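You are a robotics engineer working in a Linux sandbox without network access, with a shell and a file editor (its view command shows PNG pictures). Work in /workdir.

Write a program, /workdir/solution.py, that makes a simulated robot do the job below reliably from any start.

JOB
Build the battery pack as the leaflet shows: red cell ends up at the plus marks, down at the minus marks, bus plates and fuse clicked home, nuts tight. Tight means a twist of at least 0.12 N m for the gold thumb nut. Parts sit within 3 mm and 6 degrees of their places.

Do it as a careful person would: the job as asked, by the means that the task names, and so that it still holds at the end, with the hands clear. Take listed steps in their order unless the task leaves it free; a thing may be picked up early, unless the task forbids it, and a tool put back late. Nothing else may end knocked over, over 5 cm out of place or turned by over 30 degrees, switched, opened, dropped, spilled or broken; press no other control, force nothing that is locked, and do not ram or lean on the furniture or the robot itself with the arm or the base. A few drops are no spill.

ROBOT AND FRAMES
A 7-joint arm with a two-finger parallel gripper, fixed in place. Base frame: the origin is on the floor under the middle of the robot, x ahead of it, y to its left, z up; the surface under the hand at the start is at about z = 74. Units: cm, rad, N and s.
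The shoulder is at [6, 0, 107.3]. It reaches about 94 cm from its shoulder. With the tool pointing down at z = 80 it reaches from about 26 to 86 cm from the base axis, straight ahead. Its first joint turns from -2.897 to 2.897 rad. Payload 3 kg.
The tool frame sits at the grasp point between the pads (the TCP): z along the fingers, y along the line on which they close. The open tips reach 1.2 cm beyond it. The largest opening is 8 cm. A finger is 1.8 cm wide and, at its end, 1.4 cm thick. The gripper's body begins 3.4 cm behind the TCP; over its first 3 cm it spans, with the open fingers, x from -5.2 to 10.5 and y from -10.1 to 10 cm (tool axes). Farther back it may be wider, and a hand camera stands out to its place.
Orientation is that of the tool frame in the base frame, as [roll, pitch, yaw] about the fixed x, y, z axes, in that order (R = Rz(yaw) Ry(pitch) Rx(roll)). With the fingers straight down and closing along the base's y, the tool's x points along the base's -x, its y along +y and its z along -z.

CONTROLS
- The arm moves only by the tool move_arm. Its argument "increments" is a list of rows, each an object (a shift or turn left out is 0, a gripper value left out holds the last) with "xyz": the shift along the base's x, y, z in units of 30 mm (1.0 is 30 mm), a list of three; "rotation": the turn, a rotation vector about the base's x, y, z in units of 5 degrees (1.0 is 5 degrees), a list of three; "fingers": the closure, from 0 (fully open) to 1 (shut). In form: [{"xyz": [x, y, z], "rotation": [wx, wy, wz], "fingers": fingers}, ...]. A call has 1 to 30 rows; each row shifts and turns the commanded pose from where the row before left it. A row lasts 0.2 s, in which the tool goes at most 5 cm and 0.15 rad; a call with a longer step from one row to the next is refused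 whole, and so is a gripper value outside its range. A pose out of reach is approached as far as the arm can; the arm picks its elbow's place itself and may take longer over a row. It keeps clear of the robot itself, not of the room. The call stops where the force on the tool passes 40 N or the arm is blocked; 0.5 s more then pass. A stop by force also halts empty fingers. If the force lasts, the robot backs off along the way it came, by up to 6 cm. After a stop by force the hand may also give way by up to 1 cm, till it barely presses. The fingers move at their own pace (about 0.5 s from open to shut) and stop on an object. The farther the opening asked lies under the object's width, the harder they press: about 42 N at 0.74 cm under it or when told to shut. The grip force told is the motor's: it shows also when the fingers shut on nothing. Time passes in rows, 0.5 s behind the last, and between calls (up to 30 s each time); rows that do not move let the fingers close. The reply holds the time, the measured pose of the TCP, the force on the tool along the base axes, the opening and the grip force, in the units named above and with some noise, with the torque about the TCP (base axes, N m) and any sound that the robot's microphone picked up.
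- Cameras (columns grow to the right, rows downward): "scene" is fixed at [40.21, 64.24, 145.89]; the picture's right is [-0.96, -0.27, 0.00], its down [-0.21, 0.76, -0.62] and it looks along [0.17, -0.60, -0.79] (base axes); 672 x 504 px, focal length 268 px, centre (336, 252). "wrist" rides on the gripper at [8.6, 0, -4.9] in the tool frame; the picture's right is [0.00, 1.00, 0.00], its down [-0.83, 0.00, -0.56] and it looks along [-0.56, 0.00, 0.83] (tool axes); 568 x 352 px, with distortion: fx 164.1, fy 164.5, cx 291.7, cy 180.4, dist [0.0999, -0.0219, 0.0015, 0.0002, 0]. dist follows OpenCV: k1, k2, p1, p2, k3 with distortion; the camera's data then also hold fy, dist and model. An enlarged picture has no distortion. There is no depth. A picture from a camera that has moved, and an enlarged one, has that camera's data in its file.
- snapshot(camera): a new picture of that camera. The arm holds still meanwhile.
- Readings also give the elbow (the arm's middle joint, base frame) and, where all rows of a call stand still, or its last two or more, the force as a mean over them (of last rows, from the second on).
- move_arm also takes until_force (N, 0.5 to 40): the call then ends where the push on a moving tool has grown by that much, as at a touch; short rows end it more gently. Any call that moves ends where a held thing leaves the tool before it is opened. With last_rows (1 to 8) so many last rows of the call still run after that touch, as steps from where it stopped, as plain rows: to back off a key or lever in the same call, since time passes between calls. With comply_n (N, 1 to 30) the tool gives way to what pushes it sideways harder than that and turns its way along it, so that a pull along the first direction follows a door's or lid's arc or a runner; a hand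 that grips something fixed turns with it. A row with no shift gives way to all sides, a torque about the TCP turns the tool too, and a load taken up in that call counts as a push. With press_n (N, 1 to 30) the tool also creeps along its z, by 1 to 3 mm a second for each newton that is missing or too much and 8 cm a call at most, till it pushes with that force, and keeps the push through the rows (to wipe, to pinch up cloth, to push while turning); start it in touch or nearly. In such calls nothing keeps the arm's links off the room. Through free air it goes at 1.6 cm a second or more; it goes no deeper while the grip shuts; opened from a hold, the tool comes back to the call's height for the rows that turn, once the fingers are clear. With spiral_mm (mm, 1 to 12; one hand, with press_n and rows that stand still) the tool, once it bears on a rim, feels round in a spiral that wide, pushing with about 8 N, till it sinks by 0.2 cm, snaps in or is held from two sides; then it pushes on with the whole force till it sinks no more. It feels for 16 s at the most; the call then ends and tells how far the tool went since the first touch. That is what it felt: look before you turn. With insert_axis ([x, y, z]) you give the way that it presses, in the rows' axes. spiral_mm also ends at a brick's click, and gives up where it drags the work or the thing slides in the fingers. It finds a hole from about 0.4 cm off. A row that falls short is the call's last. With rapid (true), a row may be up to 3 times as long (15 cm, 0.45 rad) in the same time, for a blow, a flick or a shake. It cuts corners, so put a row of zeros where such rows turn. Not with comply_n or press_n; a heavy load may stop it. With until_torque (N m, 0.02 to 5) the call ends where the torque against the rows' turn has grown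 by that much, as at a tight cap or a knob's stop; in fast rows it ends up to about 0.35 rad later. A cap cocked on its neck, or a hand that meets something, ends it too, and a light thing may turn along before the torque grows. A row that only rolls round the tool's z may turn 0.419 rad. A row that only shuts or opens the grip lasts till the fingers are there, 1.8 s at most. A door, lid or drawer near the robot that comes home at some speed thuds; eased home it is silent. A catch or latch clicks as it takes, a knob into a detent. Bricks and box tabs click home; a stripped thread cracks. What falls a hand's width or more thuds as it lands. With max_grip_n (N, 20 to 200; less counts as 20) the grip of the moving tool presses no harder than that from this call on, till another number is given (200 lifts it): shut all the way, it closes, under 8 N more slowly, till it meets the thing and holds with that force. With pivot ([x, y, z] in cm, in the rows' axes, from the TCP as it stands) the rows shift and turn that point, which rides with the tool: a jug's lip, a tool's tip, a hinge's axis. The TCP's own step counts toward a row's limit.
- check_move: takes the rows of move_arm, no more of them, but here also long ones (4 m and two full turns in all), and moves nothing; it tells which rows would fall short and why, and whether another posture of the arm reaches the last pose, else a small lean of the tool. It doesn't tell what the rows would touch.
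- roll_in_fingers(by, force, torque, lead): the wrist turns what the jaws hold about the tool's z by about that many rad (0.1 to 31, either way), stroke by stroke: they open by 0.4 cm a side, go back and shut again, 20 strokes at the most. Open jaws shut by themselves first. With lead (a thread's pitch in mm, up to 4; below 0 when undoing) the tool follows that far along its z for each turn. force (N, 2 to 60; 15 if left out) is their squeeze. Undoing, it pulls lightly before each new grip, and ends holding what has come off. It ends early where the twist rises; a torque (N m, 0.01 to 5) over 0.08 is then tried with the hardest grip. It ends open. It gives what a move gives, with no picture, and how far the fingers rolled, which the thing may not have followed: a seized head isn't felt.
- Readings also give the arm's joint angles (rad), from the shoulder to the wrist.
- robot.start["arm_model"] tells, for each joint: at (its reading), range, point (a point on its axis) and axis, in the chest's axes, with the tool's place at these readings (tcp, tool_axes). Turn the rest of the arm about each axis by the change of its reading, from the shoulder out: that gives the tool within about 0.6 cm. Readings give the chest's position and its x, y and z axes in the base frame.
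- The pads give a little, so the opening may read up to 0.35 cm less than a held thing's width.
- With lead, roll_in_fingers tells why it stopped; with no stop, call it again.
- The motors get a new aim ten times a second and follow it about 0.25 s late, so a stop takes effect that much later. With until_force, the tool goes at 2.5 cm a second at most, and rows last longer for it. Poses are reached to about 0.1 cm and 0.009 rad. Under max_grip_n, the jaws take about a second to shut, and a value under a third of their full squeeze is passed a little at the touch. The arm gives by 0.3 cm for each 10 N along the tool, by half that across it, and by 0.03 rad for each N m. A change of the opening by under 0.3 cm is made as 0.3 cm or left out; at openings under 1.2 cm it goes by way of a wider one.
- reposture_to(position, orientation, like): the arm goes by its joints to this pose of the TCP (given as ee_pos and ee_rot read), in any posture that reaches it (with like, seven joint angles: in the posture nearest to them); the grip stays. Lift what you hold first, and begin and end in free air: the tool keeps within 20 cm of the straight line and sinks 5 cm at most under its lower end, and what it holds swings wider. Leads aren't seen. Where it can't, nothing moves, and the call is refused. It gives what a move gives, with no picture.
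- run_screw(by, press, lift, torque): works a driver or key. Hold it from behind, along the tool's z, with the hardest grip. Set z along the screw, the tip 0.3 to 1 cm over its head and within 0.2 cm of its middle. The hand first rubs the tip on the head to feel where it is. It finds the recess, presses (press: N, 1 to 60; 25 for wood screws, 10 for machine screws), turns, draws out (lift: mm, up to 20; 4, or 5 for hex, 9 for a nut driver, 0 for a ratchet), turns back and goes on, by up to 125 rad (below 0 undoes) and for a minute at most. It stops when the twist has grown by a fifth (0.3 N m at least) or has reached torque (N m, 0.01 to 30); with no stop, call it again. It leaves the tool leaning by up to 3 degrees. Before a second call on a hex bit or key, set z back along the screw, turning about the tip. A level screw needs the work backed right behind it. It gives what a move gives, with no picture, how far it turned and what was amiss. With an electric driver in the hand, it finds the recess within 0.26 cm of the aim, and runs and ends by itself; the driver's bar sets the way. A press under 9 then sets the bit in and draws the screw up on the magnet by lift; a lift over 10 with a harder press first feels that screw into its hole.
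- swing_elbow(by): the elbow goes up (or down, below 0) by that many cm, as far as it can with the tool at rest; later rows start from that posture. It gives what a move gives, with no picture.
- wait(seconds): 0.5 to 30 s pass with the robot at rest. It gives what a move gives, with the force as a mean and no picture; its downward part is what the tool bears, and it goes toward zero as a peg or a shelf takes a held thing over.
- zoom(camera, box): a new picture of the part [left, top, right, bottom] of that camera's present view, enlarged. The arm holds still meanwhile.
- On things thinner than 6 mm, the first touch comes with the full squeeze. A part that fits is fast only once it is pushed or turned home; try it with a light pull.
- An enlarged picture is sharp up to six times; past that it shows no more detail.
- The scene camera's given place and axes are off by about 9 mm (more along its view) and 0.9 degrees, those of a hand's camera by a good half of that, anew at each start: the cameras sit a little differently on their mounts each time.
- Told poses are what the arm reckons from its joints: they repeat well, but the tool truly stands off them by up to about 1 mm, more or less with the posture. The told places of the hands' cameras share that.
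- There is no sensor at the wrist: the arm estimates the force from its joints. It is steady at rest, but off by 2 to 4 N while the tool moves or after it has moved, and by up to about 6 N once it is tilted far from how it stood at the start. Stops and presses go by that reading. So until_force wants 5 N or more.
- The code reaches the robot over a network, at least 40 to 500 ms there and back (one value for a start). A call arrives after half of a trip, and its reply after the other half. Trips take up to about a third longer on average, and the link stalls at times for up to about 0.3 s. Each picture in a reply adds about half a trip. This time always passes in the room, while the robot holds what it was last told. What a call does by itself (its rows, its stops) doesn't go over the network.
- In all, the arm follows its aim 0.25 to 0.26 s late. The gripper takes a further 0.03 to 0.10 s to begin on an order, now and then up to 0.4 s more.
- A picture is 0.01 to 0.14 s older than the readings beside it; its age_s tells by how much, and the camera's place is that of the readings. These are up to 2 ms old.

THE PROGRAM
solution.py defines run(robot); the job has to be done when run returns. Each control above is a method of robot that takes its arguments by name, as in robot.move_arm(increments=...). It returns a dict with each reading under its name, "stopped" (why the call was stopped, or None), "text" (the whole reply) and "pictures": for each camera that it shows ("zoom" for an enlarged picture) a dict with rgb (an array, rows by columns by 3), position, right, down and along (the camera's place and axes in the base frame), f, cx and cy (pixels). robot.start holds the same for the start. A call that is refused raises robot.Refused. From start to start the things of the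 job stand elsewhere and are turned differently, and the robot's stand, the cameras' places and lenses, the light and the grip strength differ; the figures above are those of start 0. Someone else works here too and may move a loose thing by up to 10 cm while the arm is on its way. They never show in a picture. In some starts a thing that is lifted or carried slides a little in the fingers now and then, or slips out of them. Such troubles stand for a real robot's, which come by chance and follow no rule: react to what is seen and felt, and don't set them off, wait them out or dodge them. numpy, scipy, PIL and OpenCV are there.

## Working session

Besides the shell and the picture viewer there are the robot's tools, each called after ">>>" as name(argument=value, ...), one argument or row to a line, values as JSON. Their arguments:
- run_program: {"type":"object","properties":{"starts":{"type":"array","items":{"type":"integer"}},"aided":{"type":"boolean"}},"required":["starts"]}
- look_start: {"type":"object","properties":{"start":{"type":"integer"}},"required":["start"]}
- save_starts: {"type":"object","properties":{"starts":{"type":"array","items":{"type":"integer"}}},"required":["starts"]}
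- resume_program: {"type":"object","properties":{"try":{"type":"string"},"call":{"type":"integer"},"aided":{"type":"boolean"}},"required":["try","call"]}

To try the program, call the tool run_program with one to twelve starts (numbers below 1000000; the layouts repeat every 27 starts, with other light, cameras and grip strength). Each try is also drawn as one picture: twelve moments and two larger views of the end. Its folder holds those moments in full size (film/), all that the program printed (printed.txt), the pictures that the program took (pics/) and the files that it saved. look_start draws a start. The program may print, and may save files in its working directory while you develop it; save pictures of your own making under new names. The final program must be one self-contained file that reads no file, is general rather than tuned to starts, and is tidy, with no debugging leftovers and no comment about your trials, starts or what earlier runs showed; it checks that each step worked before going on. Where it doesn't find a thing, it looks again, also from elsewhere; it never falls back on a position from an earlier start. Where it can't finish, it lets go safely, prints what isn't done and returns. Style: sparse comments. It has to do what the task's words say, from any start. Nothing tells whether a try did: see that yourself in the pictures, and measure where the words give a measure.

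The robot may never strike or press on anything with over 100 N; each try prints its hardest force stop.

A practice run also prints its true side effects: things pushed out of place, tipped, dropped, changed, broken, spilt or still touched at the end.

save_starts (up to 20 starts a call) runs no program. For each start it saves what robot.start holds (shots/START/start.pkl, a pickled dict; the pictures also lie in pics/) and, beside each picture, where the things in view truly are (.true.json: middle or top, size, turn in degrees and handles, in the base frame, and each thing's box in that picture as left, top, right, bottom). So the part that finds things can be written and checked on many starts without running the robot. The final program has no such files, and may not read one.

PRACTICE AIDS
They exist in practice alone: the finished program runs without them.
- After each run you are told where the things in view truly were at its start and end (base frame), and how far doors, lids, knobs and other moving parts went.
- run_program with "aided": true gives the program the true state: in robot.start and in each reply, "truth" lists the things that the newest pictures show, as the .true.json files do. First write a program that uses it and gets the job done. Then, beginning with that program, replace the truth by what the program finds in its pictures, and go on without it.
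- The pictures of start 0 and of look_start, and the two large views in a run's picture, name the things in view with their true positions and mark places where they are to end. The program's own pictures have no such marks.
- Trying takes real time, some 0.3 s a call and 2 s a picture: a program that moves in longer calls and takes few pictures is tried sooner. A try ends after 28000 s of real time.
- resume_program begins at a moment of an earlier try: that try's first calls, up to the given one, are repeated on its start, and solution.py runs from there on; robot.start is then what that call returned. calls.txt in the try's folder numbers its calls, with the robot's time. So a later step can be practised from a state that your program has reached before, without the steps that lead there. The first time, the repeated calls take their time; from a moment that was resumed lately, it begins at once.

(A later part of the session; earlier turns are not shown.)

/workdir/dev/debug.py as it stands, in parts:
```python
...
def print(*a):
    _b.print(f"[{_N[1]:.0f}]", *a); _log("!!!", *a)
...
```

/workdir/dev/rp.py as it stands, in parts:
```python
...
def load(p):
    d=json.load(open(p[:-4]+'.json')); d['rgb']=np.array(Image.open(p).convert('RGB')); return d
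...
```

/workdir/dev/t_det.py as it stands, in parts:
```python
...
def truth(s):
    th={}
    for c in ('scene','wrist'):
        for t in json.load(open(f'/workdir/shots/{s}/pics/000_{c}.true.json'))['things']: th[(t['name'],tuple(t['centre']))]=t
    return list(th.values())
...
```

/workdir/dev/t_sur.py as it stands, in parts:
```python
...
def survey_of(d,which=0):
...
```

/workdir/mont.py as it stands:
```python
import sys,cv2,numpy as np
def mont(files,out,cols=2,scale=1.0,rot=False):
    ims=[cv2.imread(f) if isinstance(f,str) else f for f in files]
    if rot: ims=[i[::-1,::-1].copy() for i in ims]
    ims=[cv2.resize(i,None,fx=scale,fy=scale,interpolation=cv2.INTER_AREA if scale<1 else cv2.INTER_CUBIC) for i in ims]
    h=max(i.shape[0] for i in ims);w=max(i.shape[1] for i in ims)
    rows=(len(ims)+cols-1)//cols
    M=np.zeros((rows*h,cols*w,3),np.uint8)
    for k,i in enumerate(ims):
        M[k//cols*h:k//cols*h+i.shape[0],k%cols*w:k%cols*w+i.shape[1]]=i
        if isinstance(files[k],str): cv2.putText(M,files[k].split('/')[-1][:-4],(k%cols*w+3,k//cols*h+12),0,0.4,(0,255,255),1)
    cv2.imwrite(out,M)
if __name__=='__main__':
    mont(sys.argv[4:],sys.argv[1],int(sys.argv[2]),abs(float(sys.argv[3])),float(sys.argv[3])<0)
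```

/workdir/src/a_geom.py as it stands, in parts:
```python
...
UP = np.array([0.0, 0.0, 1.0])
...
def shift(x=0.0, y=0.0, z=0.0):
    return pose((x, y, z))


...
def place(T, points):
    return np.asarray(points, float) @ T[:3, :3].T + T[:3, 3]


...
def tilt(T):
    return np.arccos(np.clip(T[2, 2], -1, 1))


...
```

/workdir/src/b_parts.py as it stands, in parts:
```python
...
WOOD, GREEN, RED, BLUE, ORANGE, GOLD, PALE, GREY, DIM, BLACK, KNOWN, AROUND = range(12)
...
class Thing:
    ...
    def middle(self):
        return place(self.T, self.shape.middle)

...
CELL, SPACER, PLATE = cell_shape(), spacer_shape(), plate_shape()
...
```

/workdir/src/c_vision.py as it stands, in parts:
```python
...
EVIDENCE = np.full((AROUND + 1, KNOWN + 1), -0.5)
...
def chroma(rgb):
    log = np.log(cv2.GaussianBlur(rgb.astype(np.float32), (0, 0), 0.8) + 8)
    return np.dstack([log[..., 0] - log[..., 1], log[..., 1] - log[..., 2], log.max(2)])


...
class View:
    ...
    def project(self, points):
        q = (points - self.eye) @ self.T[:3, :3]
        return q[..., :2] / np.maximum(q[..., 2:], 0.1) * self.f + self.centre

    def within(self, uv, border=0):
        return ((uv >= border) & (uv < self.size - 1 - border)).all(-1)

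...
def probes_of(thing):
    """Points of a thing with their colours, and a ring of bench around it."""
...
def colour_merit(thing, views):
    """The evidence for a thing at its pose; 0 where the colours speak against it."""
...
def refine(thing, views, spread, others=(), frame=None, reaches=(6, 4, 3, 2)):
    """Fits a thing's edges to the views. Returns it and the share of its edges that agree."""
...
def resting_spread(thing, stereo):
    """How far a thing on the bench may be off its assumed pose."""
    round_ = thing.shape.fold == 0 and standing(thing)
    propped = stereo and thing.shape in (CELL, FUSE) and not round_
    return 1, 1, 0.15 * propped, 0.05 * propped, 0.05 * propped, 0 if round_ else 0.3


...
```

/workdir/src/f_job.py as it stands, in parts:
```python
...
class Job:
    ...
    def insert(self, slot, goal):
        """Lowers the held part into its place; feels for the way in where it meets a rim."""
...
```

```bash
cd /workdir && ls runs | tail -20; cat dev/odd.py dev/t_sur.py dev/rp.py dev/res.sh; head -c 9000 runs/016_start8/log.txt
```

```text
010_start11
010_start13
010_start2
010_start3
010_start4
010_start6
010_start8
010_start9
011_start1
012_start1
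013_start1
014_start1
015_start1
015_start2
015_start3
015_start4
016_start0
016_start5
016_start8
016_start9
import sys,re,glob
for d in sorted(sum((glob.glob(f'/workdir/runs/{a}*') for a in sys.argv[1:]),[])):
    print('==',d[14:]); prev=''; last=None
    for l in open(d+'/log.txt'):
        l=l.rstrip(); odd=False
        m=re.search(r'sup ([\d.]+)',l)
        if m and float(m.group(1))<0.7: odd=True
        m=re.search(r'(held|relook|near) .*?\bd \[([^\]]*)\](?: \[([^\]]*)\])?',l)
        if m and (max(abs(float(x)) for x in m.group(2).split(','))>0.25 or m.group(3) and max(abs(float(x)) for x in m.group(3).split(','))>5): odd=True
        m=re.search(r'plan cost [\d.]+/([\d.]+)',l)
        if m and float(m.group(1))>5: odd=True
        if l.startswith('!!!') or 'blocked' in l or 'False' in l or 'survey' in l: odd=True
        if l.startswith('   [') and not re.search(r"\['touch'\]|heard: snap|fingers rolled: [12]\d",l): odd=True
        if 'survey' in l:
            names=re.findall(r"'([a-z ]+?)\[",l); l=l[:l.index('holder')]+re.search(r"\['jig[^\]]*\]",l).group(0).replace("'","")+' '+' '.join(f"{n}:{names.count(n)}" for n in dict.fromkeys(names))
        key=re.sub(r'[-\d.]+','',l)
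        if odd and key not in (prev,last): print(l[:210])
        if odd: prev,last=key,prev
from rp import *
from t_det import truth
import re,time,pickle,solution
solution.DEBUG=lambda *a:None
class R: pass
def survey_of(d,which=0):
    pics=[load(f) for f in sorted(glob.glob(d+'/pics/*zoom.png'))[:45]]
    st=pickle.load(open(d+'/state0.pkl','rb'))
    r=R(); r.start={'pictures':{'wrist':st['lens']}}; job=Job(r)
    job.mount,job.wood,job.holder=st['mount'],st['wood'],Thing(HOLDER,st['holder'])
    job.fixtures=[Thing(JIG,t[1]) for t in st['fixtures'] if t[0]=='jig']
    fs=np.array([p['f'] for p in pics]); ref=st['lens']['f']*568/360
    k=[i for i in range(len(pics)-11) if np.ptp(fs[i:i+12])<1][0]
    views=[]
    for p in pics[k:k+12]:
        v=View(p,job.wood,job.mount); v.explain(fingers(v.told@inv(CAMERA),8)); views.append(v)
    centre=job.holder.T[:3,3]; ahead=job.holder.T[:3,1]*np.sign(job.holder.T[:2,1]@(centre-SHOULDER)[:2])
    job.read_survey(views,pose(centre,(0,0,heading(ahead))),False)
    return job,views
if __name__=='__main__':
  for d in sorted(sum((glob.glob(f'/workdir/runs/{a}*') for a in sys.argv[1:]),[])):
    t0=time.time(); job,views=survey_of(d); tr=truth(int(d.split('start')[1])%27)
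    miss={s.name:n-sum(t.shape is s for t in job.loose) for s,n in STOCK.items() if n!=sum(t.shape is s for t in job.loose)}
    far=[(t.shape.name,t.middle.round(1).tolist(),round(np.degrees(tilt(t.T)))) for t in job.loose if min([norm(t.middle-x['centre']) for x in tr if t.shape.name.split()[-1] in x['name']]+[9])>.35 or t.shape is NUT and t.T[2,2]<.8]
    sys.stdout.write(f"{d[14:]} {time.time()-t0:.0f}s {[t.shape.name for t in job.fixtures]} miss {miss} odd {far}\n")
import sys,glob,json; sys.path.insert(0,'/workdir')
from solution import *
from PIL import Image
def load(p):
    d=json.load(open(p[:-4]+'.json')); d['rgb']=np.array(Image.open(p).convert('RGB')); return d
def pic_at(run,t):
    run=glob.glob(f'/workdir/runs/{run}*')[0]
    z=[c for c in (l.split() for l in open(run+'/calls.txt')) if c[3]=='zoom']
    k=int(np.argmin([abs(float(c[1])-t-0.2) for c in z])); return load(sorted(glob.glob(run+'/pics/*zoom.png'))[k])
M1=pose([0.12,-0.36,0.86],[-0.0044,0.0039,0.0045])
#!/bin/sh
# usage: res.sh RUN K   (no args: off)
cd /workdir
[ -z "$1" ] && { rm -f dev/resume.txt; exit; }
d=$(ls -d /workdir/runs/$1*); echo $d/state$2.pkl > dev/resume.txt
t=$(grep " slot $2 " $d/log.txt | awk '{print $NF}')
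echo $d t=$t; awk -v t=$t '$2<=t+0.051{n=$0} END{print n}' $d/calls.txt
   [38] z 85.68 w 0.0 F [-0.8, -0.8, 1.5] ['touch']
[38] touch -0.01
[74] survey d001 holder [70.93, 6.92, 73.99] yaw -90.1 tilt 0.0 mount [-0.54, -0.33, -0.74] ['jig', 'leaflet', 'tray', 'fuse stand'] ['cell[73.5, 16.9, 75.4]t85', 'cell[77.4, 17.0, 75.1]t90', 'cell[83.7, 36.4, 77.5]t0', 'cell[82.8, 23.5, 77.9]t180', 'cell[73.3, 28.4, 77.9]t180', 'cell[68.4, 23.6, 77.9]t180', 'cell[78.1, 28.4, 77.9]t180', 'lid[75.9, -14.6, 75.7]t0', 'bus plate[87.0, 2.0, 74.6]t0', 'bus plate[84.0, 14.3, 74.6]t0', 'fuse[84.2, -16.7, 74.4]t90', 'spacer[64.5, -18.1, 74.9]t0', 'nut[80.3, 2.6, 74.6]t0', 'nut[87.2, -3.7, 74.6]t0']
[94] relook d002 cell [73.51, 16.94, 75.37] yaw -86.5 tilt 85.1 d [-0.02, 0.08, 0.0] sup 0.94 col 1.07
[94] plan cost 2.7/3.7 w 2.08 open 2.4 [73.4, 18.8, 75.7] turn 78 lean -10 -> [55.6, 18.4, 75.5] turn 70 lean -15
[99] near d003 cell [73.59, 16.98, 75.37] yaw -86.8 tilt 85.1 d [0.08, 0.04, 0.0] sup 0.76 col 1.00
[104] held d004 d [-0.01, 0.03, -0.03] [-0.1, -0.6, -0.4] sup 0.77
[109] held d005 d [0.16, -0.03, -0.05] [0.0, 0.4, 0.0] sup 0.95
   [118] z 75.55 w 2.03 F [0.0, -0.2, 1.1] ['touch']
[127] relook d006 cell [77.42, 17.1, 75.08] yaw -90.5 tilt 90.2 d [0.04, 0.08, 0.0] sup 0.95 col 1.13
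[127] plan cost 0.4/1.3 w 2.08 open 3.4 [77.4, 18.1, 75.4] turn 75 lean -0 -> [56.5, 0.8, 75.4] turn -1 lean 0
[131] near d007 cell [77.41, 17.11, 75.08] yaw -90.7 tilt 90.2 d [-0.01, 0.0, 0.0] sup 0.83 col 1.00
[136] held d008 d [0.0, 0.03, -0.1] [0.0, 0.1, -0.0] sup 0.94
[142] held d009 d [-0.0, -0.05, 0.04] [-0.0, -0.1, 0.0] sup 0.99
   [147] z 75.37 w 2.0 F [-0.6, 0.1, 2.1] ['touch']
[157] relook d010 cell [55.43, 16.61, 75.03] yaw -90.4 tilt 90.0 d [-0.12, 0.1, 0.0] sup 0.96 col 1.14
[157] plan cost 0.8/2.6 w 2.08 open 3.4 [55.4, 16.6, 75.6] turn 71 lean -29 -> [55.2, 17.0, 77.5] turn 101 lean 61
[162] near d011 cell [55.47, 16.67, 75.03] yaw -90.7 tilt 90.0 d [0.04, 0.06, 0.0] sup 0.54 col 1.00
[167] held d012 d [0.09, 0.05, -0.23] [0.1, -1.3, 0.2] sup 0.95
[174] held d013 d [-0.04, 0.02, 0.02] [0.0, -0.4, 0.0] sup 0.98
   [177] z 80.23 w 2.04 F [-0.7, -0.7, 0.0] ['touch']
!!! something is in the way of the cell
!!! the arm fell short
[222] survey d014 holder [70.93, 6.92, 73.99] yaw -90.1 tilt 0.0 mount [-0.54, -0.33, -0.74] ['jig', 'tray', 'fuse stand', 'leaflet'] ['cell[55.5, 0.7, 75.1]t90', 'cell[83.6, 36.4, 77.5]t0', 'cell[68.4, 23.6, 77.9]t180', 'cell[82.8, 23.6, 77.9]t180', 'cell[73.2, 28.4, 77.9]t180', 'cell[56.5, 16.9, 77.5]t0', 'cell[78.0, 28.4, 77.9]t180', 'lid[75.9, -14.5, 75.7]t0', 'bus plate[86.9, 2.0, 74.6]t0', 'bus plate[84.0, 14.3, 74.6]t0', 'fuse[84.2, -16.7, 74.4]t91', 'spacer[64.5, -18.1, 74.9]t0', 'nut[80.3, 2.6, 74.6]t0', 'nut[87.2, -3.7, 74.6]t0']
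[239] relook d015 cell [55.5, 0.67, 75.06] yaw 179.8 tilt 90.2 d [0.04, -0.06, 0.0] sup 0.95 col 1.13
[239] plan cost 0.8/3.5 w 2.08 open 3.4 [55.5, 0.7, 75.7] turn -1 lean -29 -> [52.3, -8.1, 77.5] turn 100 lean 61
[244] near d016 cell [55.61, 0.71, 75.06] yaw 179.8 tilt 90.2 d [0.11, 0.04, 0.0] sup 0.67 col 0.00
[249] held d017 d [-0.1, 0.0, -0.14] [-0.4, -1.8, -0.7] sup 0.82
[257] held d018 d [0.16, 0.09, -0.08] [-0.2, -0.3, -0.4] sup 0.99
   [267] z 77.55 w 2.04 F [0.3, 1.0, -0.1] ['touch']
[271] slot 0 red-up cell at (-3.75, 1.25) [1.5, 1.2, -1.2, 2.4, 0.2, 0.6, -1.3] t 271.4
   [ reposture [-0.194, -0.298, 0.019, 2.37, 0.002, 1.07, -0.005] lowest elbow 110.61
[287] relook d019 cell [56.59, 16.84, 77.49] yaw 0.0 tilt 0.0 d [0.04, -0.01, 0.0] sup 0.98 col 0.90
[287] plan cost 0.0/1.7 w 2.08 open 3.4 [56.6, 16.8, 79.7] turn 27 lean -0 -> [72.2, 10.7, 80.6] turn 111 lean -0
[291] near d020 cell [56.62, 16.87, 77.49] yaw 0.0 tilt 0.0 d [0.04, 0.03, 0.0] sup 0.98 col 1.00
[296] held d021 d [0.02, -0.01, -0.05] [0.0, 0.4, -0.0] sup 0.95
[302] held d022 d [0.0, 0.08, -0.04] [-0.0, -0.2, -0.0] sup 0.97
   [313] z 80.72 w 2.09 F [-0.4, 0.3, 1.6] ['touch']
[313] in 0.09
[323] pack d [-0.02, 0.03, 0.0] -0.07 sup 0.93
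[323] part d023 [0.03, 0.02, -0.0] sup 0.97 tilt 0.4 True
[323] slot 1 red-up cell at (-3.75, -1.25) [0.1, 0.4, 0.0, 1.9, -0.0, 0.9, 0.1] t 323.3
[328] relook d024 cell [52.11, -9.21, 77.49] yaw -83.7 tilt 0.0 d [-0.22, -0.53, 0.0] sup 0.37 col 0.81
!!! red-up cell at (-3.75, -1.25): the cell is no longer where it was seen
[363] survey d025 holder [70.95, 6.94, 73.99] yaw -90.2 tilt 0.0 mount [-0.54, -0.33, -0.74] ['jig', 'tray', 'fuse stand', 'leaflet'] ['cell[83.6, 36.4, 77.5]t0', 'cell[82.8, 23.6, 77.9]t180', 'cell[68.4, 23.6, 77.9]t180', 'cell[73.3, 28.4, 77.9]t180', 'cell[78.1, 28.4, 77.9]t180', 'cell[52.4, -9.1, 77.5]t0', 'lid[75.9, -14.6, 75.7]t0', 'bus plate[87.0, 2.0, 74.6]t0', 'bus plate[84.0, 14.3, 74.6]t0', 'fuse[84.2, -16.8, 74.4]t91', 'spacer[64.5, -18.1, 74.9]t0', 'nut[80.3, 2.6, 74.6]t0', 'nut[87.2, -3.7, 74.6]t0']
[379] relook d026 cell [52.44, -9.08, 77.49] yaw 0.0 tilt 0.0 d [0.03, 0.03, 0.0] sup 0.95 col 0.91
[379] plan cost 0.0/3.7 w 2.08 open 3.4 [52.4, -9.1, 79.7] turn 26 lean -0 -> [69.7, 10.7, 82.5] turn 5 lean -0
[383] near d027 cell [52.46, -9.09, 77.49] yaw 0.0 tilt 0.0 d [0.02, -0.01, 0.0] sup 0.94 col 1.00
[388] held d028 d [0.02, -0.03, -0.05] [0.4, 0.4, -0.0] sup 1.00
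[393] held d029 d [-0.01, -0.04, -0.02] [0.0, -0.3, -0.0] sup 1.00
[403] in 1.92
[410] pack d [-0.02, -0.04, 0.0] 0.02 sup 0.93
[410] part d030 [0.04, 0.01, -0.0] sup 0.98 tilt 0.5 True
[410] slot 2 red-up cell at (1.25, 1.25) [0.1, 0.4, -0.0, 1.9, 0.0, 0.9, 0.1] t 410.0
[415] relook d031 cell [83.66, 36.44, 77.49] yaw 0.0 tilt 0.0 d [0.01, 0.03, 0.0] sup 0.96 col 0.97
[415] plan cost 1.4/2.4 w 2.08 open 3.4 [83.7, 36.4, 80.0] turn -10 lean -29 -> [72.2, 5.7, 80.9] turn -65 lean -29
[420] near d032 cell [83.58, 36.44, 77.49] yaw 0.0 tilt 0.0 d [-0.08, 0.0, 0.0] sup 0.94 col 1.00
[425] held d033 d [0.02, -0.04, 0.0] [0.1, 0.4, -0.0] sup 1.00
[430] held d034 d [-0.05, -0.01, -0.0] [0.1, -0.9, -0.1] sup 0.98
   [442] z 80.91 w 2.06 F [0.1, 0.7, 2.6] ['touch']
[442] in 0.07
[451] pack d [0.01, 0.05, 0.0] -0.0 sup 0.93
[451] part d035 [0.03, 0.0, -0.0] sup 0.98 tilt 0.2 True
[451] slot 3 red-up cell at (1.25, -1.25) [0.3, 0.4, -0.2, 1.9, 0.1, 0.9, 0.0] t 451.1
!!! red-up cell at (1.25, -1.25): no way to take hold of a cell
[496] survey d036 holder [70.97, 6.95, 73.99] yaw -90.2 tilt 0.0 mount [-0.54, -0.33, -0.74] ['jig', 'tray', 'fuse stand', 'leaflet'] ['cell[82.8, 23.6, 77.9]t180', 'cell[68.4, 23.6, 77.9]t180', 'cell[73.3, 28.4, 77.9]t180', 'cell[78.1, 28.4, 77.9]t180', 'lid[75.9, -14.6, 75.7]t0', 'bus plate[87.0, 2.0, 74.6]t0', 'bus plate[84.0, 14.3, 74.6]t0', 'fuse[84.2, -16.8, 74.4]t91', 'spacer[64.5, -18.1, 74.9]t0', 'nut[80.3, 2.6, 74.6]t0', 'nut[87.2, -3.7, 74.6]t0']
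!!! red-up cell at (1.25, -1.25): no way to take hold of a cell
[550] survey d037 holder [70.97, 6.95, 73.99] yaw -90.2 tilt 0.0 mount [-0.54, -0.33, -0.74] ['jig', 'tray', 'fuse stand', 'leaflet'] ['cell[82.8, 23.5, 77.9]t180', 'cell[68.4, 23.6, 77.9]t180', 'cell[73.2, 28.4, 77.9]t180', 'cell[78.1, 28.4, 77.9]t180', 'lid[75.9, -14.5, 75.7]t0', 'bus plate[87.0, 2.0, 74.6]t0', 'bus plate[84.0, 14.3, 74.6]t0', 'fuse[84.2, -16.7, 74.4]t91', 'spacer[64.5, -18.1, 74.9]t0', 'nut[80.3, 2.6, 74.6]t0', 'nut[87.2, -3.7, 74.6]t0']
!!! red-up cell at (1.25, -1.25): no way to take hold of a cell
[606] survey d038 holder [70.97, 6.95, 73.99] yaw -90.2 tilt 0.0 mount [-0.54, -0.33, -0.74] ['jig', 'tray', 'fuse stand', 'leaflet'] ['cell[68.4, 23.6, 77.9]t180', 'cell[82.8, 23.6, 77.9]t180', 'cell[73.3, 28.4, 77.9]t180', 'cell[78.1, 28.4, 77.9]t180', 'lid[75.9, -14.6, 75.7]t0', 'bus plate[87.0, 2.0, 74.6]t0', 'bus plate[84.0, 14.3, 74.6]t0', 'fuse[84.2, -16.8, 74.4]t91', 'spacer[64.5, -18.1, 74.9]t0', 'nut[80.3, 2.6, 74.6]t0', 'nut[87.2, -3.7, 74.6]t0']
!!! red-up cell at (1.25, -1.25): no way to take hold of a cell
[660] survey d039 holder [70.97, 6.95, 73.99] yaw -90.2 tilt 0.0 mount [-0.54, -0.33, -0.74] ['jig', 'tray', 'fuse stand', 'leaflet'] ['cell[82.8, 23.6, 77.9]t180', 'cell[68.4, 23.6, 77.9]t180', 'cell[73.3, 28.4, 77.9]t180', 'cell[78.1, 28.4, 77.9]t180', 'lid[75.9, -14.6, 75.7]t0', 'bus plate[87.0, 2.0, 74.6]t0', 'bus plate[84.0, 14.3, 74.6]t0', 'fuse[84.2, -16.7, 74.4]t91', 'spacer[64.5, -18.1, 74.9]t0', 'nut[80.3, 2.6, 74.6]t0', 'nut[87.2, -3.7, 74.6]t0']
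!!! red-up cell at (1.25, -1.25): no way to take hold of a cell
[715] survey d040 holder [70.97, 6.95, 73.99] yaw -90.2 tilt 0.0 mount [-0.54, -0.33, -0.74] ['jig', 'tray', 'fuse stand', 'leaflet'] ['cell[82.8, 23.6, 77.9]t180', 'cell[68.4, 23.6, 77.9]t180', 'cell[73.3, 28.4, 77.9]t180', 'cell[78.1, 28.4, 77.9]t180', 'lid[75.9, -14.6, 75.7]t0', 'bus plate[84.0, 14.3, 74.6]t0', 'bus plate[87.0, 2.0, 74.6]t0', 'fuse[84.2, -16.7, 74.4]t91', 'spacer[64.5, -18.1, 74.9]t0', 'nut[80.3, 2.6, 74.6]t0', 'nut[87.2, -3.7, 74.6]t0']
!!! red-up cell at (1.25, -1.25): no way to take hold of a cell
[769] survey d041 holder [70.97, 6.95, 73.99] yaw -90.2 tilt 0.0 mount [-0.54, -0.33, -0.74] ['jig', 'tray', 'fuse stand', 'leaflet'] ['cell[68.4, 23.6, 77.9]t180', '
```

```bash
cd /workdir && cat dev/t_det.py | head -30; python3 - <<'E'
import sys; sys.path.insert(0,'dev')
from t_det import truth
for x in truth(8): print(x['name'], x['centre'])
E
```

```text
import sys,glob,json,time,pickle; sys.path[:0]=['/workdir','/workdir/dev']
from solution import *
from vis0 import load
from mont import mont
def truth(s):
    th={}
    for c in ('scene','wrist'):
        for t in json.load(open(f'/workdir/shots/{s}/pics/000_{c}.true.json'))['things']: th[(t['name'],tuple(t['centre']))]=t
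    return list(th.values())
def draw(pic,v,things,s=1):
    im=cv2.resize(pic['rgb'][:,:,::-1],None,fx=s,fy=s,interpolation=cv2.INTER_CUBIC)
    for t in things:
        E=v.edge_samples(t,[o for o in things if o is not t])
        for p in v.project(place(t.T,E[:,:3])): cv2.circle(im,tuple(np.int32(((p+.5)*s-.5)*16)),12,(255,0,255),-1,cv2.LINE_AA,4)
    return im
PAL=np.array([(120,170,200),(0,200,0),(0,0,255),(255,0,0),(0,120,255),(0,255,255),(200,200,200),(100,100,100),(0,0,0),(255,0,255)],np.uint8)
if __name__=='__main__':
  for s in map(int,sys.argv[1:]):
    pics=[load(f) for f in sorted(glob.glob(f'/workdir/runs/010_start{s}/pics/*zoom.png'))]
    wood=wood_colour(pics[0]['rgb']); t0=time.time()
    v=View(pics[0],wood,np.eye(4))
    h=find_holder(v,74) or find_holder(View(pics[2],wood,np.eye(4)),74)
    if not h: print(s,'no holder'); continue
    V=[View(p,wood,np.eye(4)) for p in pics[7:]+[pics[2],pics[5]]]
    r=calibrate(h,V)
    if r is None: print(s,'no calib',h.T[:3,3]); continue
    mount,holder,jig=r; t1=time.time(); pl=plus_columns(holder,V); 
    if pl[0]<pl[1]: holder.T=holder.T@spin(z=PI)
    print(s) if 1 else print(s,'holder',h.T[:2,3].round(2),holder.T[:2,3].round(2),np.degrees(rotvec(holder.T)[2]).round(1),'jig',(inv(holder.T)@jig.T)[:2,3].round(2),'mount',mount[:3,3].round(2),rotvec(mount).round(4),round(t1-t0,1))
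    V=[View(p,wood,mount) for p in pics[1:7]]
lithium cell [62.3, 26.3, 77.5]
lithium cell [73.6, 17.0, 75.4]
lithium cell [73.3, 28.5, 77.9]
lithium cell [68.5, 23.7, 77.9]
lithium cell [83.7, 36.5, 77.5]
lithium cell [77.5, 17.2, 75.0]
lithium cell [78.1, 28.5, 77.9]
lithium cell [82.9, 23.7, 77.9]
grey cell spacer [64.6, -18.0, 75.0]
blue pack lid [76.0, -14.5, 75.7]
copper bus plate [84.1, 14.4, 74.6]
copper bus plate [87.1, 2.1, 74.6]
gold thumb nut [80.4, 2.7, 74.6]
gold thumb nut [87.3, -3.6, 74.6]
orange fuse [84.3, -16.6, 74.4]
```

View /workdir/runs/016_start8/d001_survey.jpg

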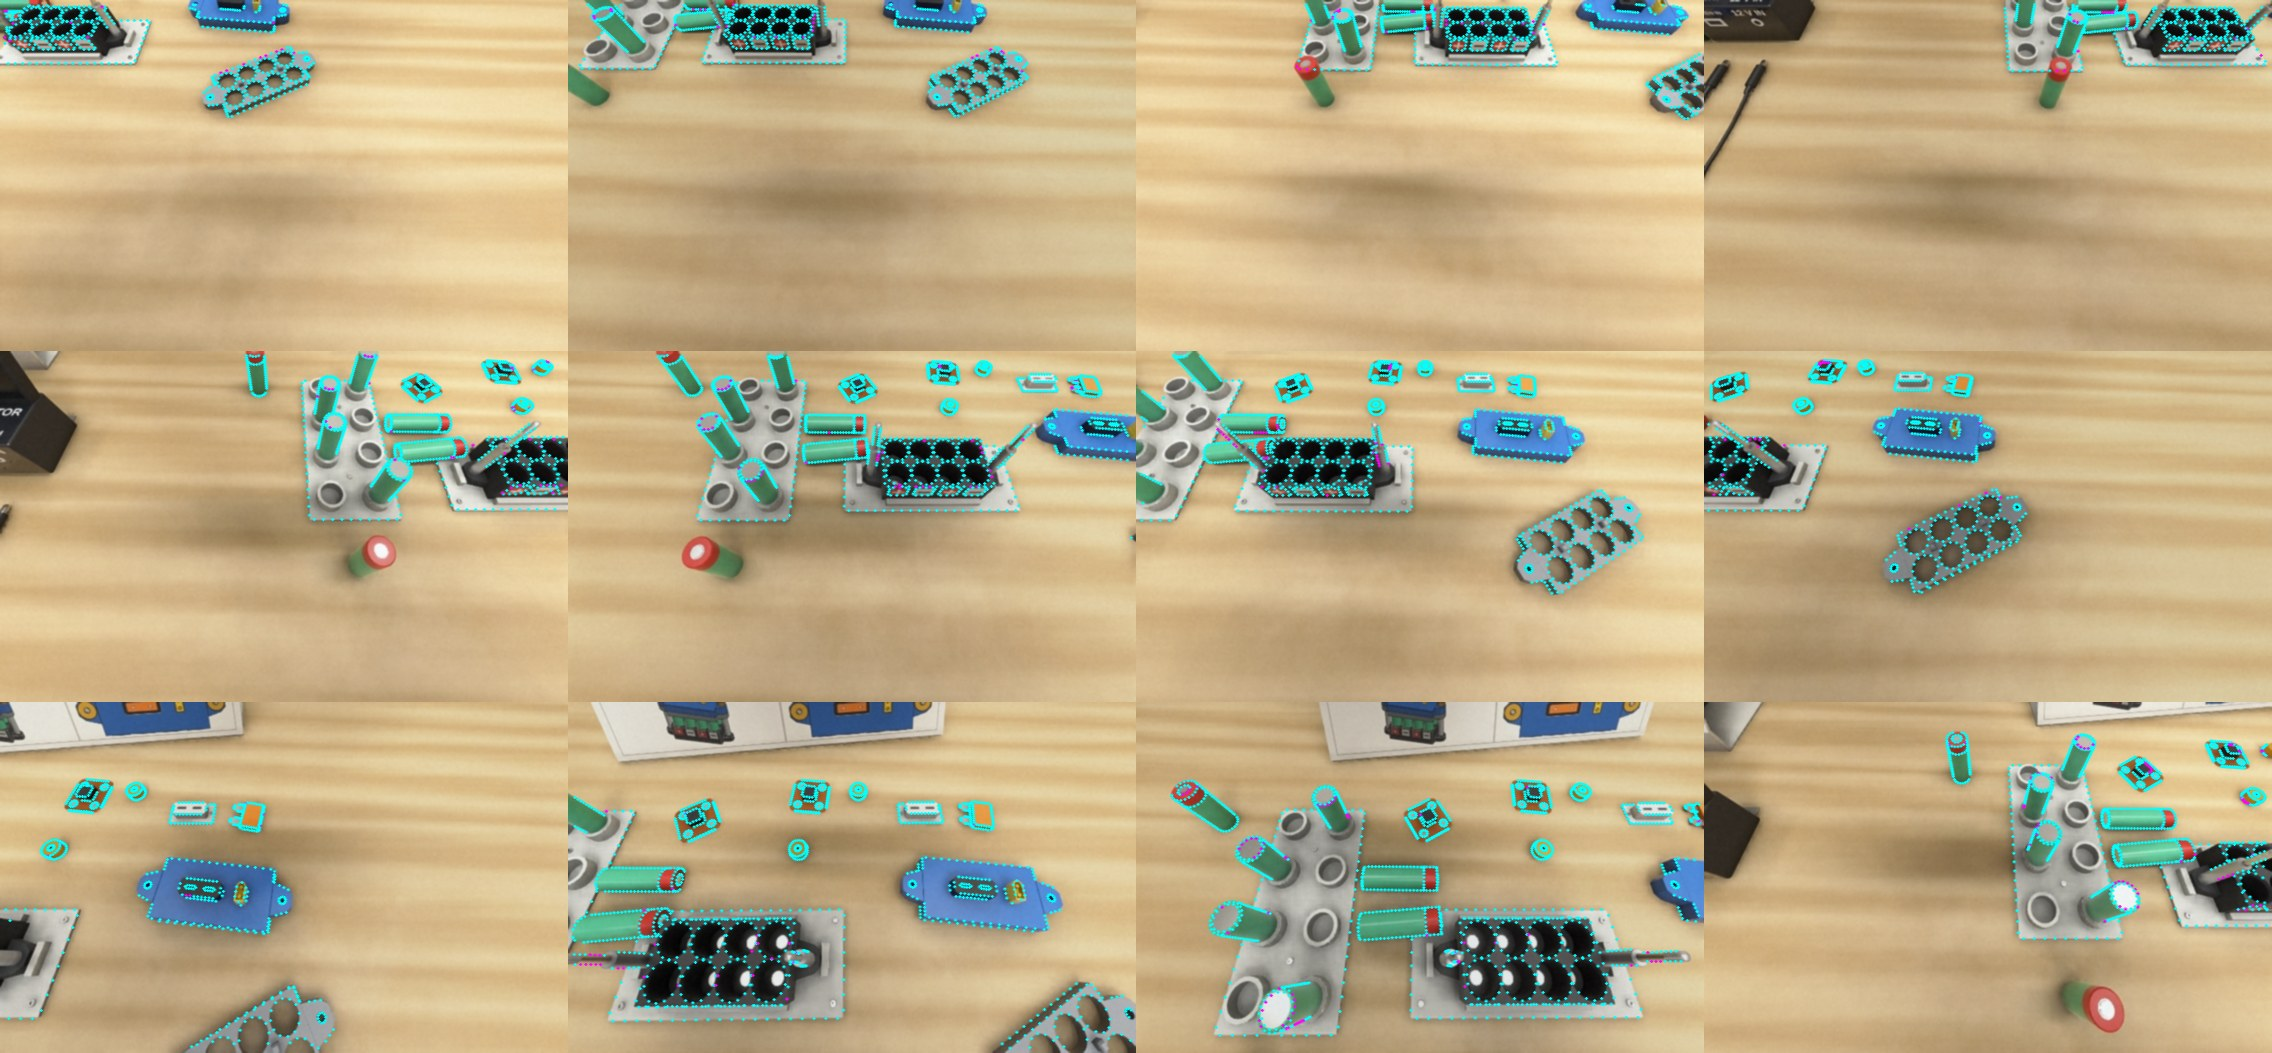

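```bash
cd /workdir/dev && cat > t_x.py <<'E'
from t_sur import *
job,views=survey_of('/workdir/runs/016_start8')
th=Thing(CELL,shift(62.25,26.2,77.5))
pics=[]
for k,v in enumerate(views):
    uv=v.project(place(th.T,[(0,0,-2),(0,0,0),(0,0,3.4)]))
    if v.within(uv).any():
        rgb=((v.image/16)**2-4).clip(0,255)
        c=chroma(rgb)-job.wood
        print(k,[ (c[int(b),int(a)].round(2).tolist(), int(v.label[int(b),int(a)])) for a,b in uv if v.within(np.array([a,b]))], colour_merit(th,[v]))
near=[v for v in views if v.within(v.project(th.middle))]
print(colour_merit(th,near), refine(th,near,resting_spread(th,True),[])[1])
E
python3 t_x.py
```

```text
[0] 1 [([-0.6299999952316284, 0.10999999940395355, -0.4300000071525574], 1), ([-0.6700000166893005, 0.09000000357627869, -0.33000001311302185], 1)] 0.8833459118601272
[0] 2 [([-0.5899999737739563, 0.14000000059604645, -0.4399999976158142], 1), ([-0.6200000047683716, 0.12999999523162842, -0.4300000071525574], 1), ([0.019999999552965164, -0.20999999344348907, -0.07000000029802322], 10)] 0.9287648608052884
[0] 3 [([-0.6000000238418579, 0.11999999731779099, -0.5], 1), ([-0.6100000143051147, 0.09000000357627869, -0.4699999988079071], 1), ([-0.07999999821186066, -0.20999999344348907, -0.03999999910593033], 10)] 0.8208227579691001
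[0] 4 [([-0.30000001192092896, 0.10000000149011612, -0.4399999976158142], 1), ([0.6299999952316284, -0.10999999940395355, -0.1599999964237213], 2), ([-0.15000000596046448, -0.27000001072883606, 0.23999999463558197], 10)] 0.36
[0] 5 [([-0.5199999809265137, 0.10999999940395355, -0.4699999988079071], 1), ([-0.33000001311302185, 0.10000000149011612, -0.49000000953674316], 1), ([-0.14000000059604645, -0.25999999046325684, 0.15000000596046448], 7)] 0.68
[0] 11 [([-0.1599999964237213, 0.10999999940395355, -0.550000011920929], 0), ([0.7799999713897705, -0.10999999940395355, -0.11999999731779099], 2), ([-0.15000000596046448, -0.27000001072883606, 0.20999999344348907], 7)] 0.35999999999999993
[0] 1.6006850037415252 0.9632034632034632
```

```bash
cd /workdir/dev && cat > t_x.py <<'E'
from t_sur import *
old=solution.candidates
def cand(shape,views,grid,most,known=(),shut=None):
    r=old(shape,views,grid,most,known,shut)
    if shape is CELL:
        for t,near in r:
            if norm(t.middle[:2]-(62.25,26.2))<4: 
                f,s=refine(t,near,resting_spread(t,True),known)
                sys.stdout.write(f"{t.middle.round(2)} {np.degrees(tilt(t.T)):.0f} n{len(near)} {colour_merit(t,near):.2f} -> {f.middle.round(2)} {s:.2f} {colour_merit(f,near):.2f}\n")
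        sys.stdout.write(f"{len(r)}\n")
        for rest in shape.rests[:1]:
            points, colours = probes_of(Thing(shape, rest))
            points = points[colours == shape.colours[0]]
            ims=[]
            for z in np.percentile(points[:, 2], (15, 50, 85)):
                seen = np.array([v.colours(grid + z * UP) for v in views])
                hits = (EVIDENCE[shape.colours[0], seen] > 0).sum(0) - (seen == WOOD).sum(0)
                ims.append(np.maximum(hits, 0) / np.maximum((seen != KNOWN).sum(0), 1))
                print(z)
            cv2.imwrite('/tmp/v.png',cv2.resize(np.uint8(np.hstack(ims)*255),None,fx=2,fy=2))
    return r
solution.candidates=cand
job,views=survey_of('/workdir/runs/016_start8')
E
python3 t_x.py
```

```text
[64.05 27.4  75.03] 90 n6 0.00 -> [64.27 27.64 75.14] 0.43 0.00
[63.97 27.48 75.03] 90 n6 0.00 -> [64.04 27.53 75.13] 0.40 0.00
[62.37 26.55 75.03] 90 n6 0.00 -> [62.48 26.64 75.15] 0.22 0.00
[64.22 25.18 75.03] 90 n6 0.00 -> [64.47 25.08 74.83] 0.49 0.00
102
[0] 1.9333333333333333
[0] 3.2666666666666666
[0] 4.6
```

View /tmp/v.png

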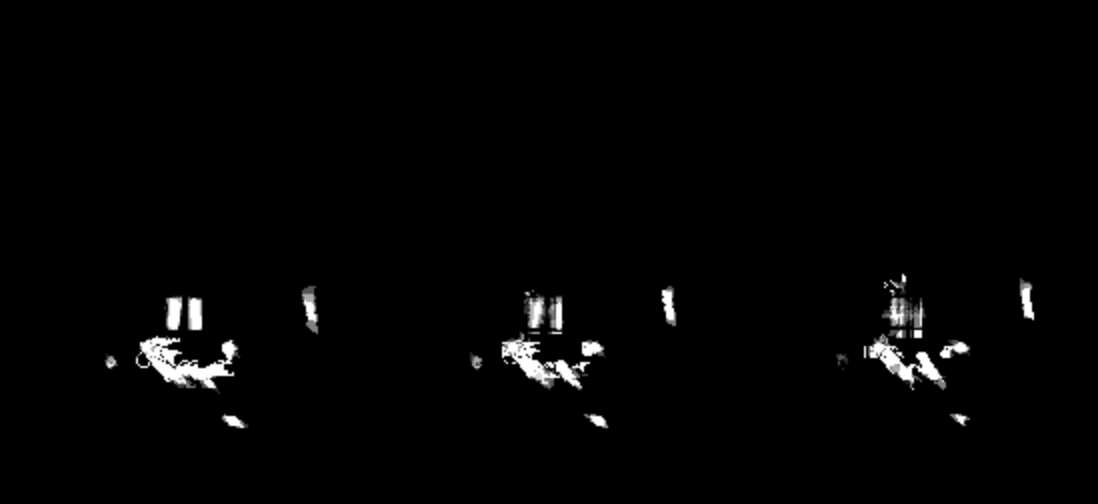

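```bash
cd /workdir && python3 dev/odd.py 016_start5 016_start9 016_start0; python3 mont.py /tmp/m.png 3 1 runs/016_start8/d024* runs/016_start8/d016* runs/016_start8/d011*
```

```text
== 016_start0
[87] survey d001 [jig, leaflet, leaflet, tray, fuse stand] cell:8 lid:1 fuse:1 bus plate:2 spacer:1 nut:2
   [ reposture [0.227, -0.302, 0.012, 2.374, 0.002, 1.066, -0.003] lowest elbow 114.81
   [399] z 89.89 w 0.0 F [0.1, 1.4, -0.6] ['stopped in row 6: the held thing left the tool; the commanded pose is now the measured one']
!!! red-down cell at (3.75, 1.25): the part left the fingers
[406] part d035 [-0.02, -0.03, -0.0] sup 0.25 tilt 179.5 False
[463] survey d038 [jig, tray, fuse stand, leaflet] cell:2 lid:1 bus plate:2 fuse:1 spacer:1 nut:2
[528] near d045 cell [60.58, 27.27, 76.09] yaw 87.8 tilt 83.3 d [0.02, -0.09, 0.0] sup 0.66 col 0.00
   [534] z 78.48 w 0.0 F [-1.3, 2.4, 0.4] ['stopped in row 6: the held thing left the tool; the commanded pose is now the measured one']
!!! red-down cell at (3.75, -1.25): the part left the fingers
[583] survey d046 [jig, tray, fuse stand, leaflet, leaflet] cell:1 lid:1 bus plate:2 fuse:1 spacer:1 nut:2
[605] near d048 cell [60.59, 27.66, 76.06] yaw 86.1 tilt 81.9 d [0.03, 0.06, 0.0] sup 0.69 col 0.00
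[664] held d055 d [0.16, -0.19, -0.73] [2.0, -6.1, 2.8] sup 0.61
   [710] z 91.16 w 0.0 F [0.7, 2.8, -0.4] ['heard: thud', 'stopped in row 12: the held thing left the tool; the commanded pose is now the measured one']
!!! red-down cell at (3.75, -1.25): the part left the fingers
[718] part d061 [-0.01, 0.02, -0.0] sup 0.39 tilt 179.6 False
[774] survey d064 [jig, tray, fuse stand, leaflet, leaflet] cell:1 lid:1 bus plate:2 fuse:1 spacer:1 nut:2
   [ reposture [0.661, -0.302, 0.03, 2.375, 0.014, 1.065, -0.007] lowest elbow 114.81
[904] blocked 2.57
   [908] z 82.03 w 5.2 F [0.0, 1.7, -0.4] ['the tool went since the first touch: [-0.05, 0.09, -2.5]', 'stopped in row 3: it sank and bears again, or is held from two sides; the commanded pose is now the measur
   [ reposture [0.239, -0.3, 0.002, 2.374, 0.002, 1.066, -0.003] lowest elbow 114.81
   [1285] z 84.82 w 2.58 F [-0.3, 3.2, 0.0] ['fingers rolled: 3.264', 'strokes: 6', 'stopped: the twist at the wrist rose to the torque asked for']
[1521] held d106 d [0.0, 0.01, -0.08] [-0.1, 0.8, -0.2] sup 0.69
[1548] plan cost 2.6/5.3 w 2.86 open 4.2 [54.6, -19.3, 75.6] turn 24 lean 30 -> [54.7, 13.0, 87.1] turn -15 lean -60
[1554] near d109 fuse [52.93, -19.37, 74.48] yaw 1.2 tilt 90.0 d [0.04, -0.0, 0.0] sup 0.67 col 1.00
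[1568] held d111 d [0.03, 0.0, -0.04] [0.4, 2.1, -0.0] sup 0.65
[1576] blocked 1.2
   [1586] z 87.44 w 2.82 F [1.4, 2.2, 0.4] ['out of reach, approached as far as the arm can: row 3 (row 3: joint 2, 5 at its end (1 is at the shoulder); short by 0.0 cm and 0.0 rad)', 'the tool went since the f
!!! The pack is built.
== 016_start5
[80] survey d001 [jig, leaflet, leaflet, tray, fuse stand] cell:8 lid:1 bus plate:2 fuse:1 spacer:1 nut:2
[191] near d013 cell [47.65, 74.48, 77.53] yaw 0.0 tilt 0.0 d [-0.03, -0.11, 0.0] sup 0.69 col 1.00
!!! red-up cell at (1.25, 1.25): the fingers met something above the cell
[238] survey d014 [jig, tray, fuse stand, leaflet] cell:6 lid:1 bus plate:2 fuse:1 spacer:1 nut:2
   [ reposture [1.213, -0.302, 0.037, 2.372, 0.016, 1.068, -0.01] lowest elbow 110.4
[268] near d016 cell [47.61, 74.43, 77.53] yaw 2.7 tilt 0.0 d [-0.04, -0.1, 0.0] sup 0.69 col 1.00
[559] blocked 0.64
   [568] z 83.82 w 1.46 F [0.9, 2.3, 1.3] ['the tool went since the first touch: [0.17, -0.18, 0.02]', 'stopped in row 3: it sank and bears again, or is held from two sides; the commanded pose is now the measur
   [ reposture [0.883, -0.3, 0.017, 2.372, 0.002, 1.072, -0.002] lowest elbow 109.91
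[708] blocked 0.92
   [725] z 85.24 w 1.66 F [5.6, -1.4, 6.6] ['the tool went since the first touch: [-0.19, 0.24, -0.53]']
   [918] z 84.91 w 2.57 F [0.9, 0.3, -0.3] ['fingers rolled: 6.877', 'strokes: 7']
   [929] z 84.92 w 2.57 F [2.3, 0.8, 0.7] ['fingers rolled: 0.035', 'strokes: 2', 'stopped: the twist at the wrist rose to the torque asked for']
[1139] plan cost 2.4/5.1 w 2.86 open 4.2 [60.9, 48.5, 75.6] turn 168 lean 30 -> [40.2, 44.4, 87.0] turn -8 lean -61
[1144] near d077 fuse [62.38, 49.37, 74.51] yaw -149.9 tilt 91.1 d [-0.04, -0.02, 0.0] sup 0.61 col 1.00
   [1146] z 75.88 w 4.19 F [0.5, 1.5, 0.5] ['the forearm leant on something, up to 25 N']
   [1156] z 91.17 w 2.81 F [1.3, 1.4, -0.4] ['out of reach, approached as far as the arm can: row 9 (row 9: joint 6 at its end (1 is at the shoulder); short by 0.6 cm and 0.087 rad)']
!!! fuse: the arm fell short
!!! the arm fell short
   [1170] z 91.05 w 7.99 F [1.8, 1.5, 0.0] ['out of reach, approached as far as the arm can: row 2 (row 2: joint 1, 7 at its end (1 is at the shoulder); short by 1.4 cm and 0.0 rad)']
   [ reposture [1.093, -0.3, -0.003, 2.372, 0.002, 1.07, -0.002] lowest elbow 109.91
[1179] part d079 [0.0, -0.0, 0.04] sup 0.27 tilt 0.1 False
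[1227] survey d082 [jig, tray, fuse stand, leaflet] fuse:1
[1267] blocked 0.94
   [1277] z 87.12 w 2.84 F [-0.8, -1.8, 2.1] ['the tool went since the first touch: [-0.06, 0.31, -0.35]', 'stopped in row 3: it sank and bears again, or is held from two sides; the commanded pose is now the me
!!! The pack is built.
== 016_start9
[80] survey d001 [jig, leaflet, tray, fuse stand] cell:8 lid:1 bus plate:2 fuse:1 spacer:1 nut:2
[142] near d007 cell [14.89, 45.42, 75.09] yaw -135.2 tilt 90.0 d [-0.0, 0.07, 0.0] sup 0.61 col 1.00
[157] held d009 d [-0.09, 0.16, 0.1] [-1.6, -5.3, -2.8] sup 0.67
!!! the cell has turned too far in the fingers
   [ reposture [1.375, -0.297, 0.012, 2.368, 0.003, 1.073, 0.002] lowest elbow 123.11
[214] survey d010 [jig, tray, fuse stand, leaflet] cell:8 lid:1 bus plate:2 fuse:1 spacer:1 nut:2
   [434] z 83.11 w 0.0 F [0.4, -1.4, -0.4] ['stopped in row 6: the held thing left the tool; the commanded pose is now the measured one']
!!! red-down cell at (-1.25, -1.25): the part left the fingers
[477] survey d038 [jig, tray, fuse stand, leaflet, leaflet] cell:3 lid:1 bus plate:2 fuse:1 spacer:1 nut:2
   [1026] z 84.88 w 2.58 F [-1.1, -0.8, 0.1] ['fingers rolled: 4.014', 'strokes: 5', 'stopped: the twist at the wrist rose to the torque asked for']
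[1225] plan cost 4.4/6.9 w 2.86 open 4.5 [63.7, 44.4, 75.6] turn -97 lean 40 -> [33.2, 51.5, 87.1] turn -18 lean -51
[1232] near d088 fuse [62.6, 45.58, 74.51] yaw -44.1 tilt 91.4 d [0.08, 0.01, 0.0] sup 0.68 col 1.00
[1245] held d090 d [0.01, -0.03, 0.37] [-0.7, -11.5, 0.7] sup 0.97
!!! The pack is built.
```

View /tmp/m.png

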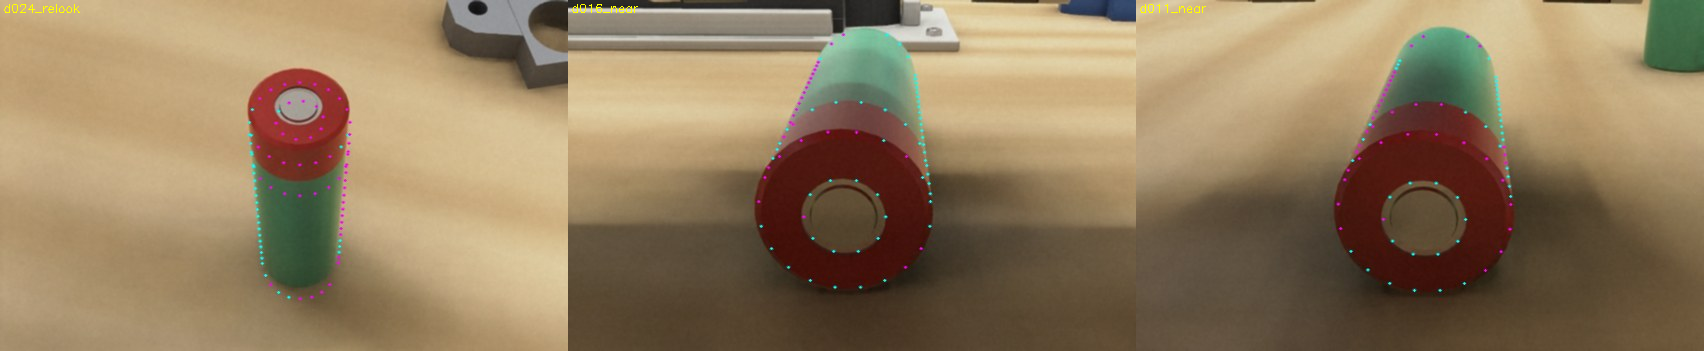

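```bash
cd /workdir && ls runs/016_start5/ runs/016_start5/film | grep -v '^d[0-9]' | head -60; python3 - <<'E'
import pickle
d=pickle.load(open('/workdir/shots/0/start.pkl','rb'))
import pprint; print(d['arm_model'])
E
grep -n -B6 -A12 "forearm" runs/016_start5/log.txt | cut -c1-220 | head -40
```

```text
runs/016_start5/:
calls.txt
film
film.png
log.txt
pics
printed.txt
solution.py
state0.pkl
state1.pkl
state10.pkl
state11.pkl
state12.pkl
state13.pkl
state14.pkl
state2.pkl
state3.pkl
state4.pkl
state5.pkl
state6.pkl
state7.pkl
state8.pkl
state9.pkl

runs/016_start5/film:
00_0s.png
01_42s.png
02_77s.png
03_130s.png
04_187s.png
05_268s.png
06_343s.png
07_475s.png
08_660s.png
09_918s.png
10_1144s.png
11_1299s.png
{'at': [0.03875, -0.4283, 0.01047, 2.52218, 0.00419, 1.04755, 0.04398], 'range': [[-2.86234, 2.86234], [-1.72788, 1.72788], [-2.86234, 2.86234], [0.10472, 3.03687], [-2.86234, 2.86234], [-0.57596, 3.12414], [-3.64774, 2.07694]], 'point': [[6.0, 0.0, 0.0], [6.0, 0.0, 0.0], [-7.11, -0.51, 28.75], [0.38, -0.13, 32.17], [37.73, 1.62, 20.13], [37.73, 1.62, 20.13], [46.52, 2.02, 9.43]], 'axis': [[0.0, 0.0, 1.0], [-0.0387, 0.9993, 0.0], [-0.4149, -0.0161, 0.9097], [-0.0483, 0.9988, -0.0044], [0.8653, 0.0397, -0.4997], [-0.0462, 0.9989, -0.0007], [0.0, -0.0007, -1.0]], 'slides': [False, False, False, False, False, False, False], 'tcp': [46.52, 2.01, -0.57], 'tool_axes': [[-1.0, -0.0022, 0.0], [-0.0022, 1.0, -0.0007], [0.0, -0.0007, -1.0]]}
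165-[1129] pack d [0.0, 0.01, 0.0] -0.3 sup 0.88
166-[1129] part d075 [-0.01, 0.02, 0.08] sup 0.89 tilt 0.9 True
167-[1129] slot 14 fuse [0.8, 0.2, 0.1, 2.2, -0.0, 0.7, 0.2] t 1129.2
168-[1139] relook d076 fuse [62.42, 49.39, 74.51] yaw -150.4 tilt 91.1 d [-0.02, 0.01, 0.0] sup 0.76 col 1.05
169-[1139] plan cost 2.4/5.1 w 2.86 open 4.2 [60.9, 48.5, 75.6] turn 168 lean 30 -> [40.2, 44.4, 87.0] turn -8 lean -61
170-[1144] near d077 fuse [62.38, 49.37, 74.51] yaw -149.9 tilt 91.1 d [-0.04, -0.02, 0.0] sup 0.61 col 1.00
171:   [1146] z 75.88 w 4.19 F [0.5, 1.5, 0.5] ['the forearm leant on something, up to 25 N']
172:   [1147] z 75.86 w 2.81 F [1.4, 0.8, 2.5] ['the forearm leant on something, up to 14 N']
173:   [1149] z 77.78 w 2.81 F [1.1, 0.5, -0.1] ['the forearm leant on something, up to 11 N']
174-[1149] held d078 d [-0.11, 0.02, -0.04] [-0.1, -1.7, 0.0] sup 0.72
175-   [1156] z 91.17 w 2.81 F [1.3, 1.4, -0.4] ['out of reach, approached as far as the arm can: row 9 (row 9: joint 6 at its end (1 is at the shoulder); short by 0.6 cm and 0.087 rad)']
176-!!! fuse: the arm fell short
177-   [1164] z 80.2 w 2.81 F [0.2, 1.5, 1.4] ['out of reach, approached as far as the arm can: row 13 (row 13: joint 6 at its end (1 is at the shoulder); short by 0.7 cm and 0.0 rad)']
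178-!!! the arm fell short
179-   [1170] z 91.05 w 7.99 F [1.8, 1.5, 0.0] ['out of reach, approached as far as the arm can: row 2 (row 2: joint 1, 7 at its end (1 is at the shoulder); short by 1.4 cm and 0.0 rad)']
180-   [ reposture [1.093, -0.3, -0.003, 2.372, 0.002, 1.07, -0.002] lowest elbow 109.91
181-[1179] pack d [-0.02, 0.08, 0.0] 1.07 sup 0.87
182-[1179] part d079 [0.0, -0.0, 0.04] sup 0.27 tilt 0.1 False
183-[1184] pack d [0.01, -0.04, 0.0] 0.16 sup 0.83
184-[1184] part d080 [0.01, 0.05, 0.38] sup 0.47 tilt 7.5 False
185-[1190] pack d [0.0, 0.02, 0.0] -0.23 sup 0.87
```

```bash
cd /workdir && python3 mont.py /tmp/m.png 3 1 runs/016_start5/film/10* runs/016_start5/film/05* runs/016_start5/film/00*; python3 -c "
from PIL import Image; print(Image.open('/workdir/runs/016_start5/film/10_1144s.png').size)"
```

```text
(640, 400)
```

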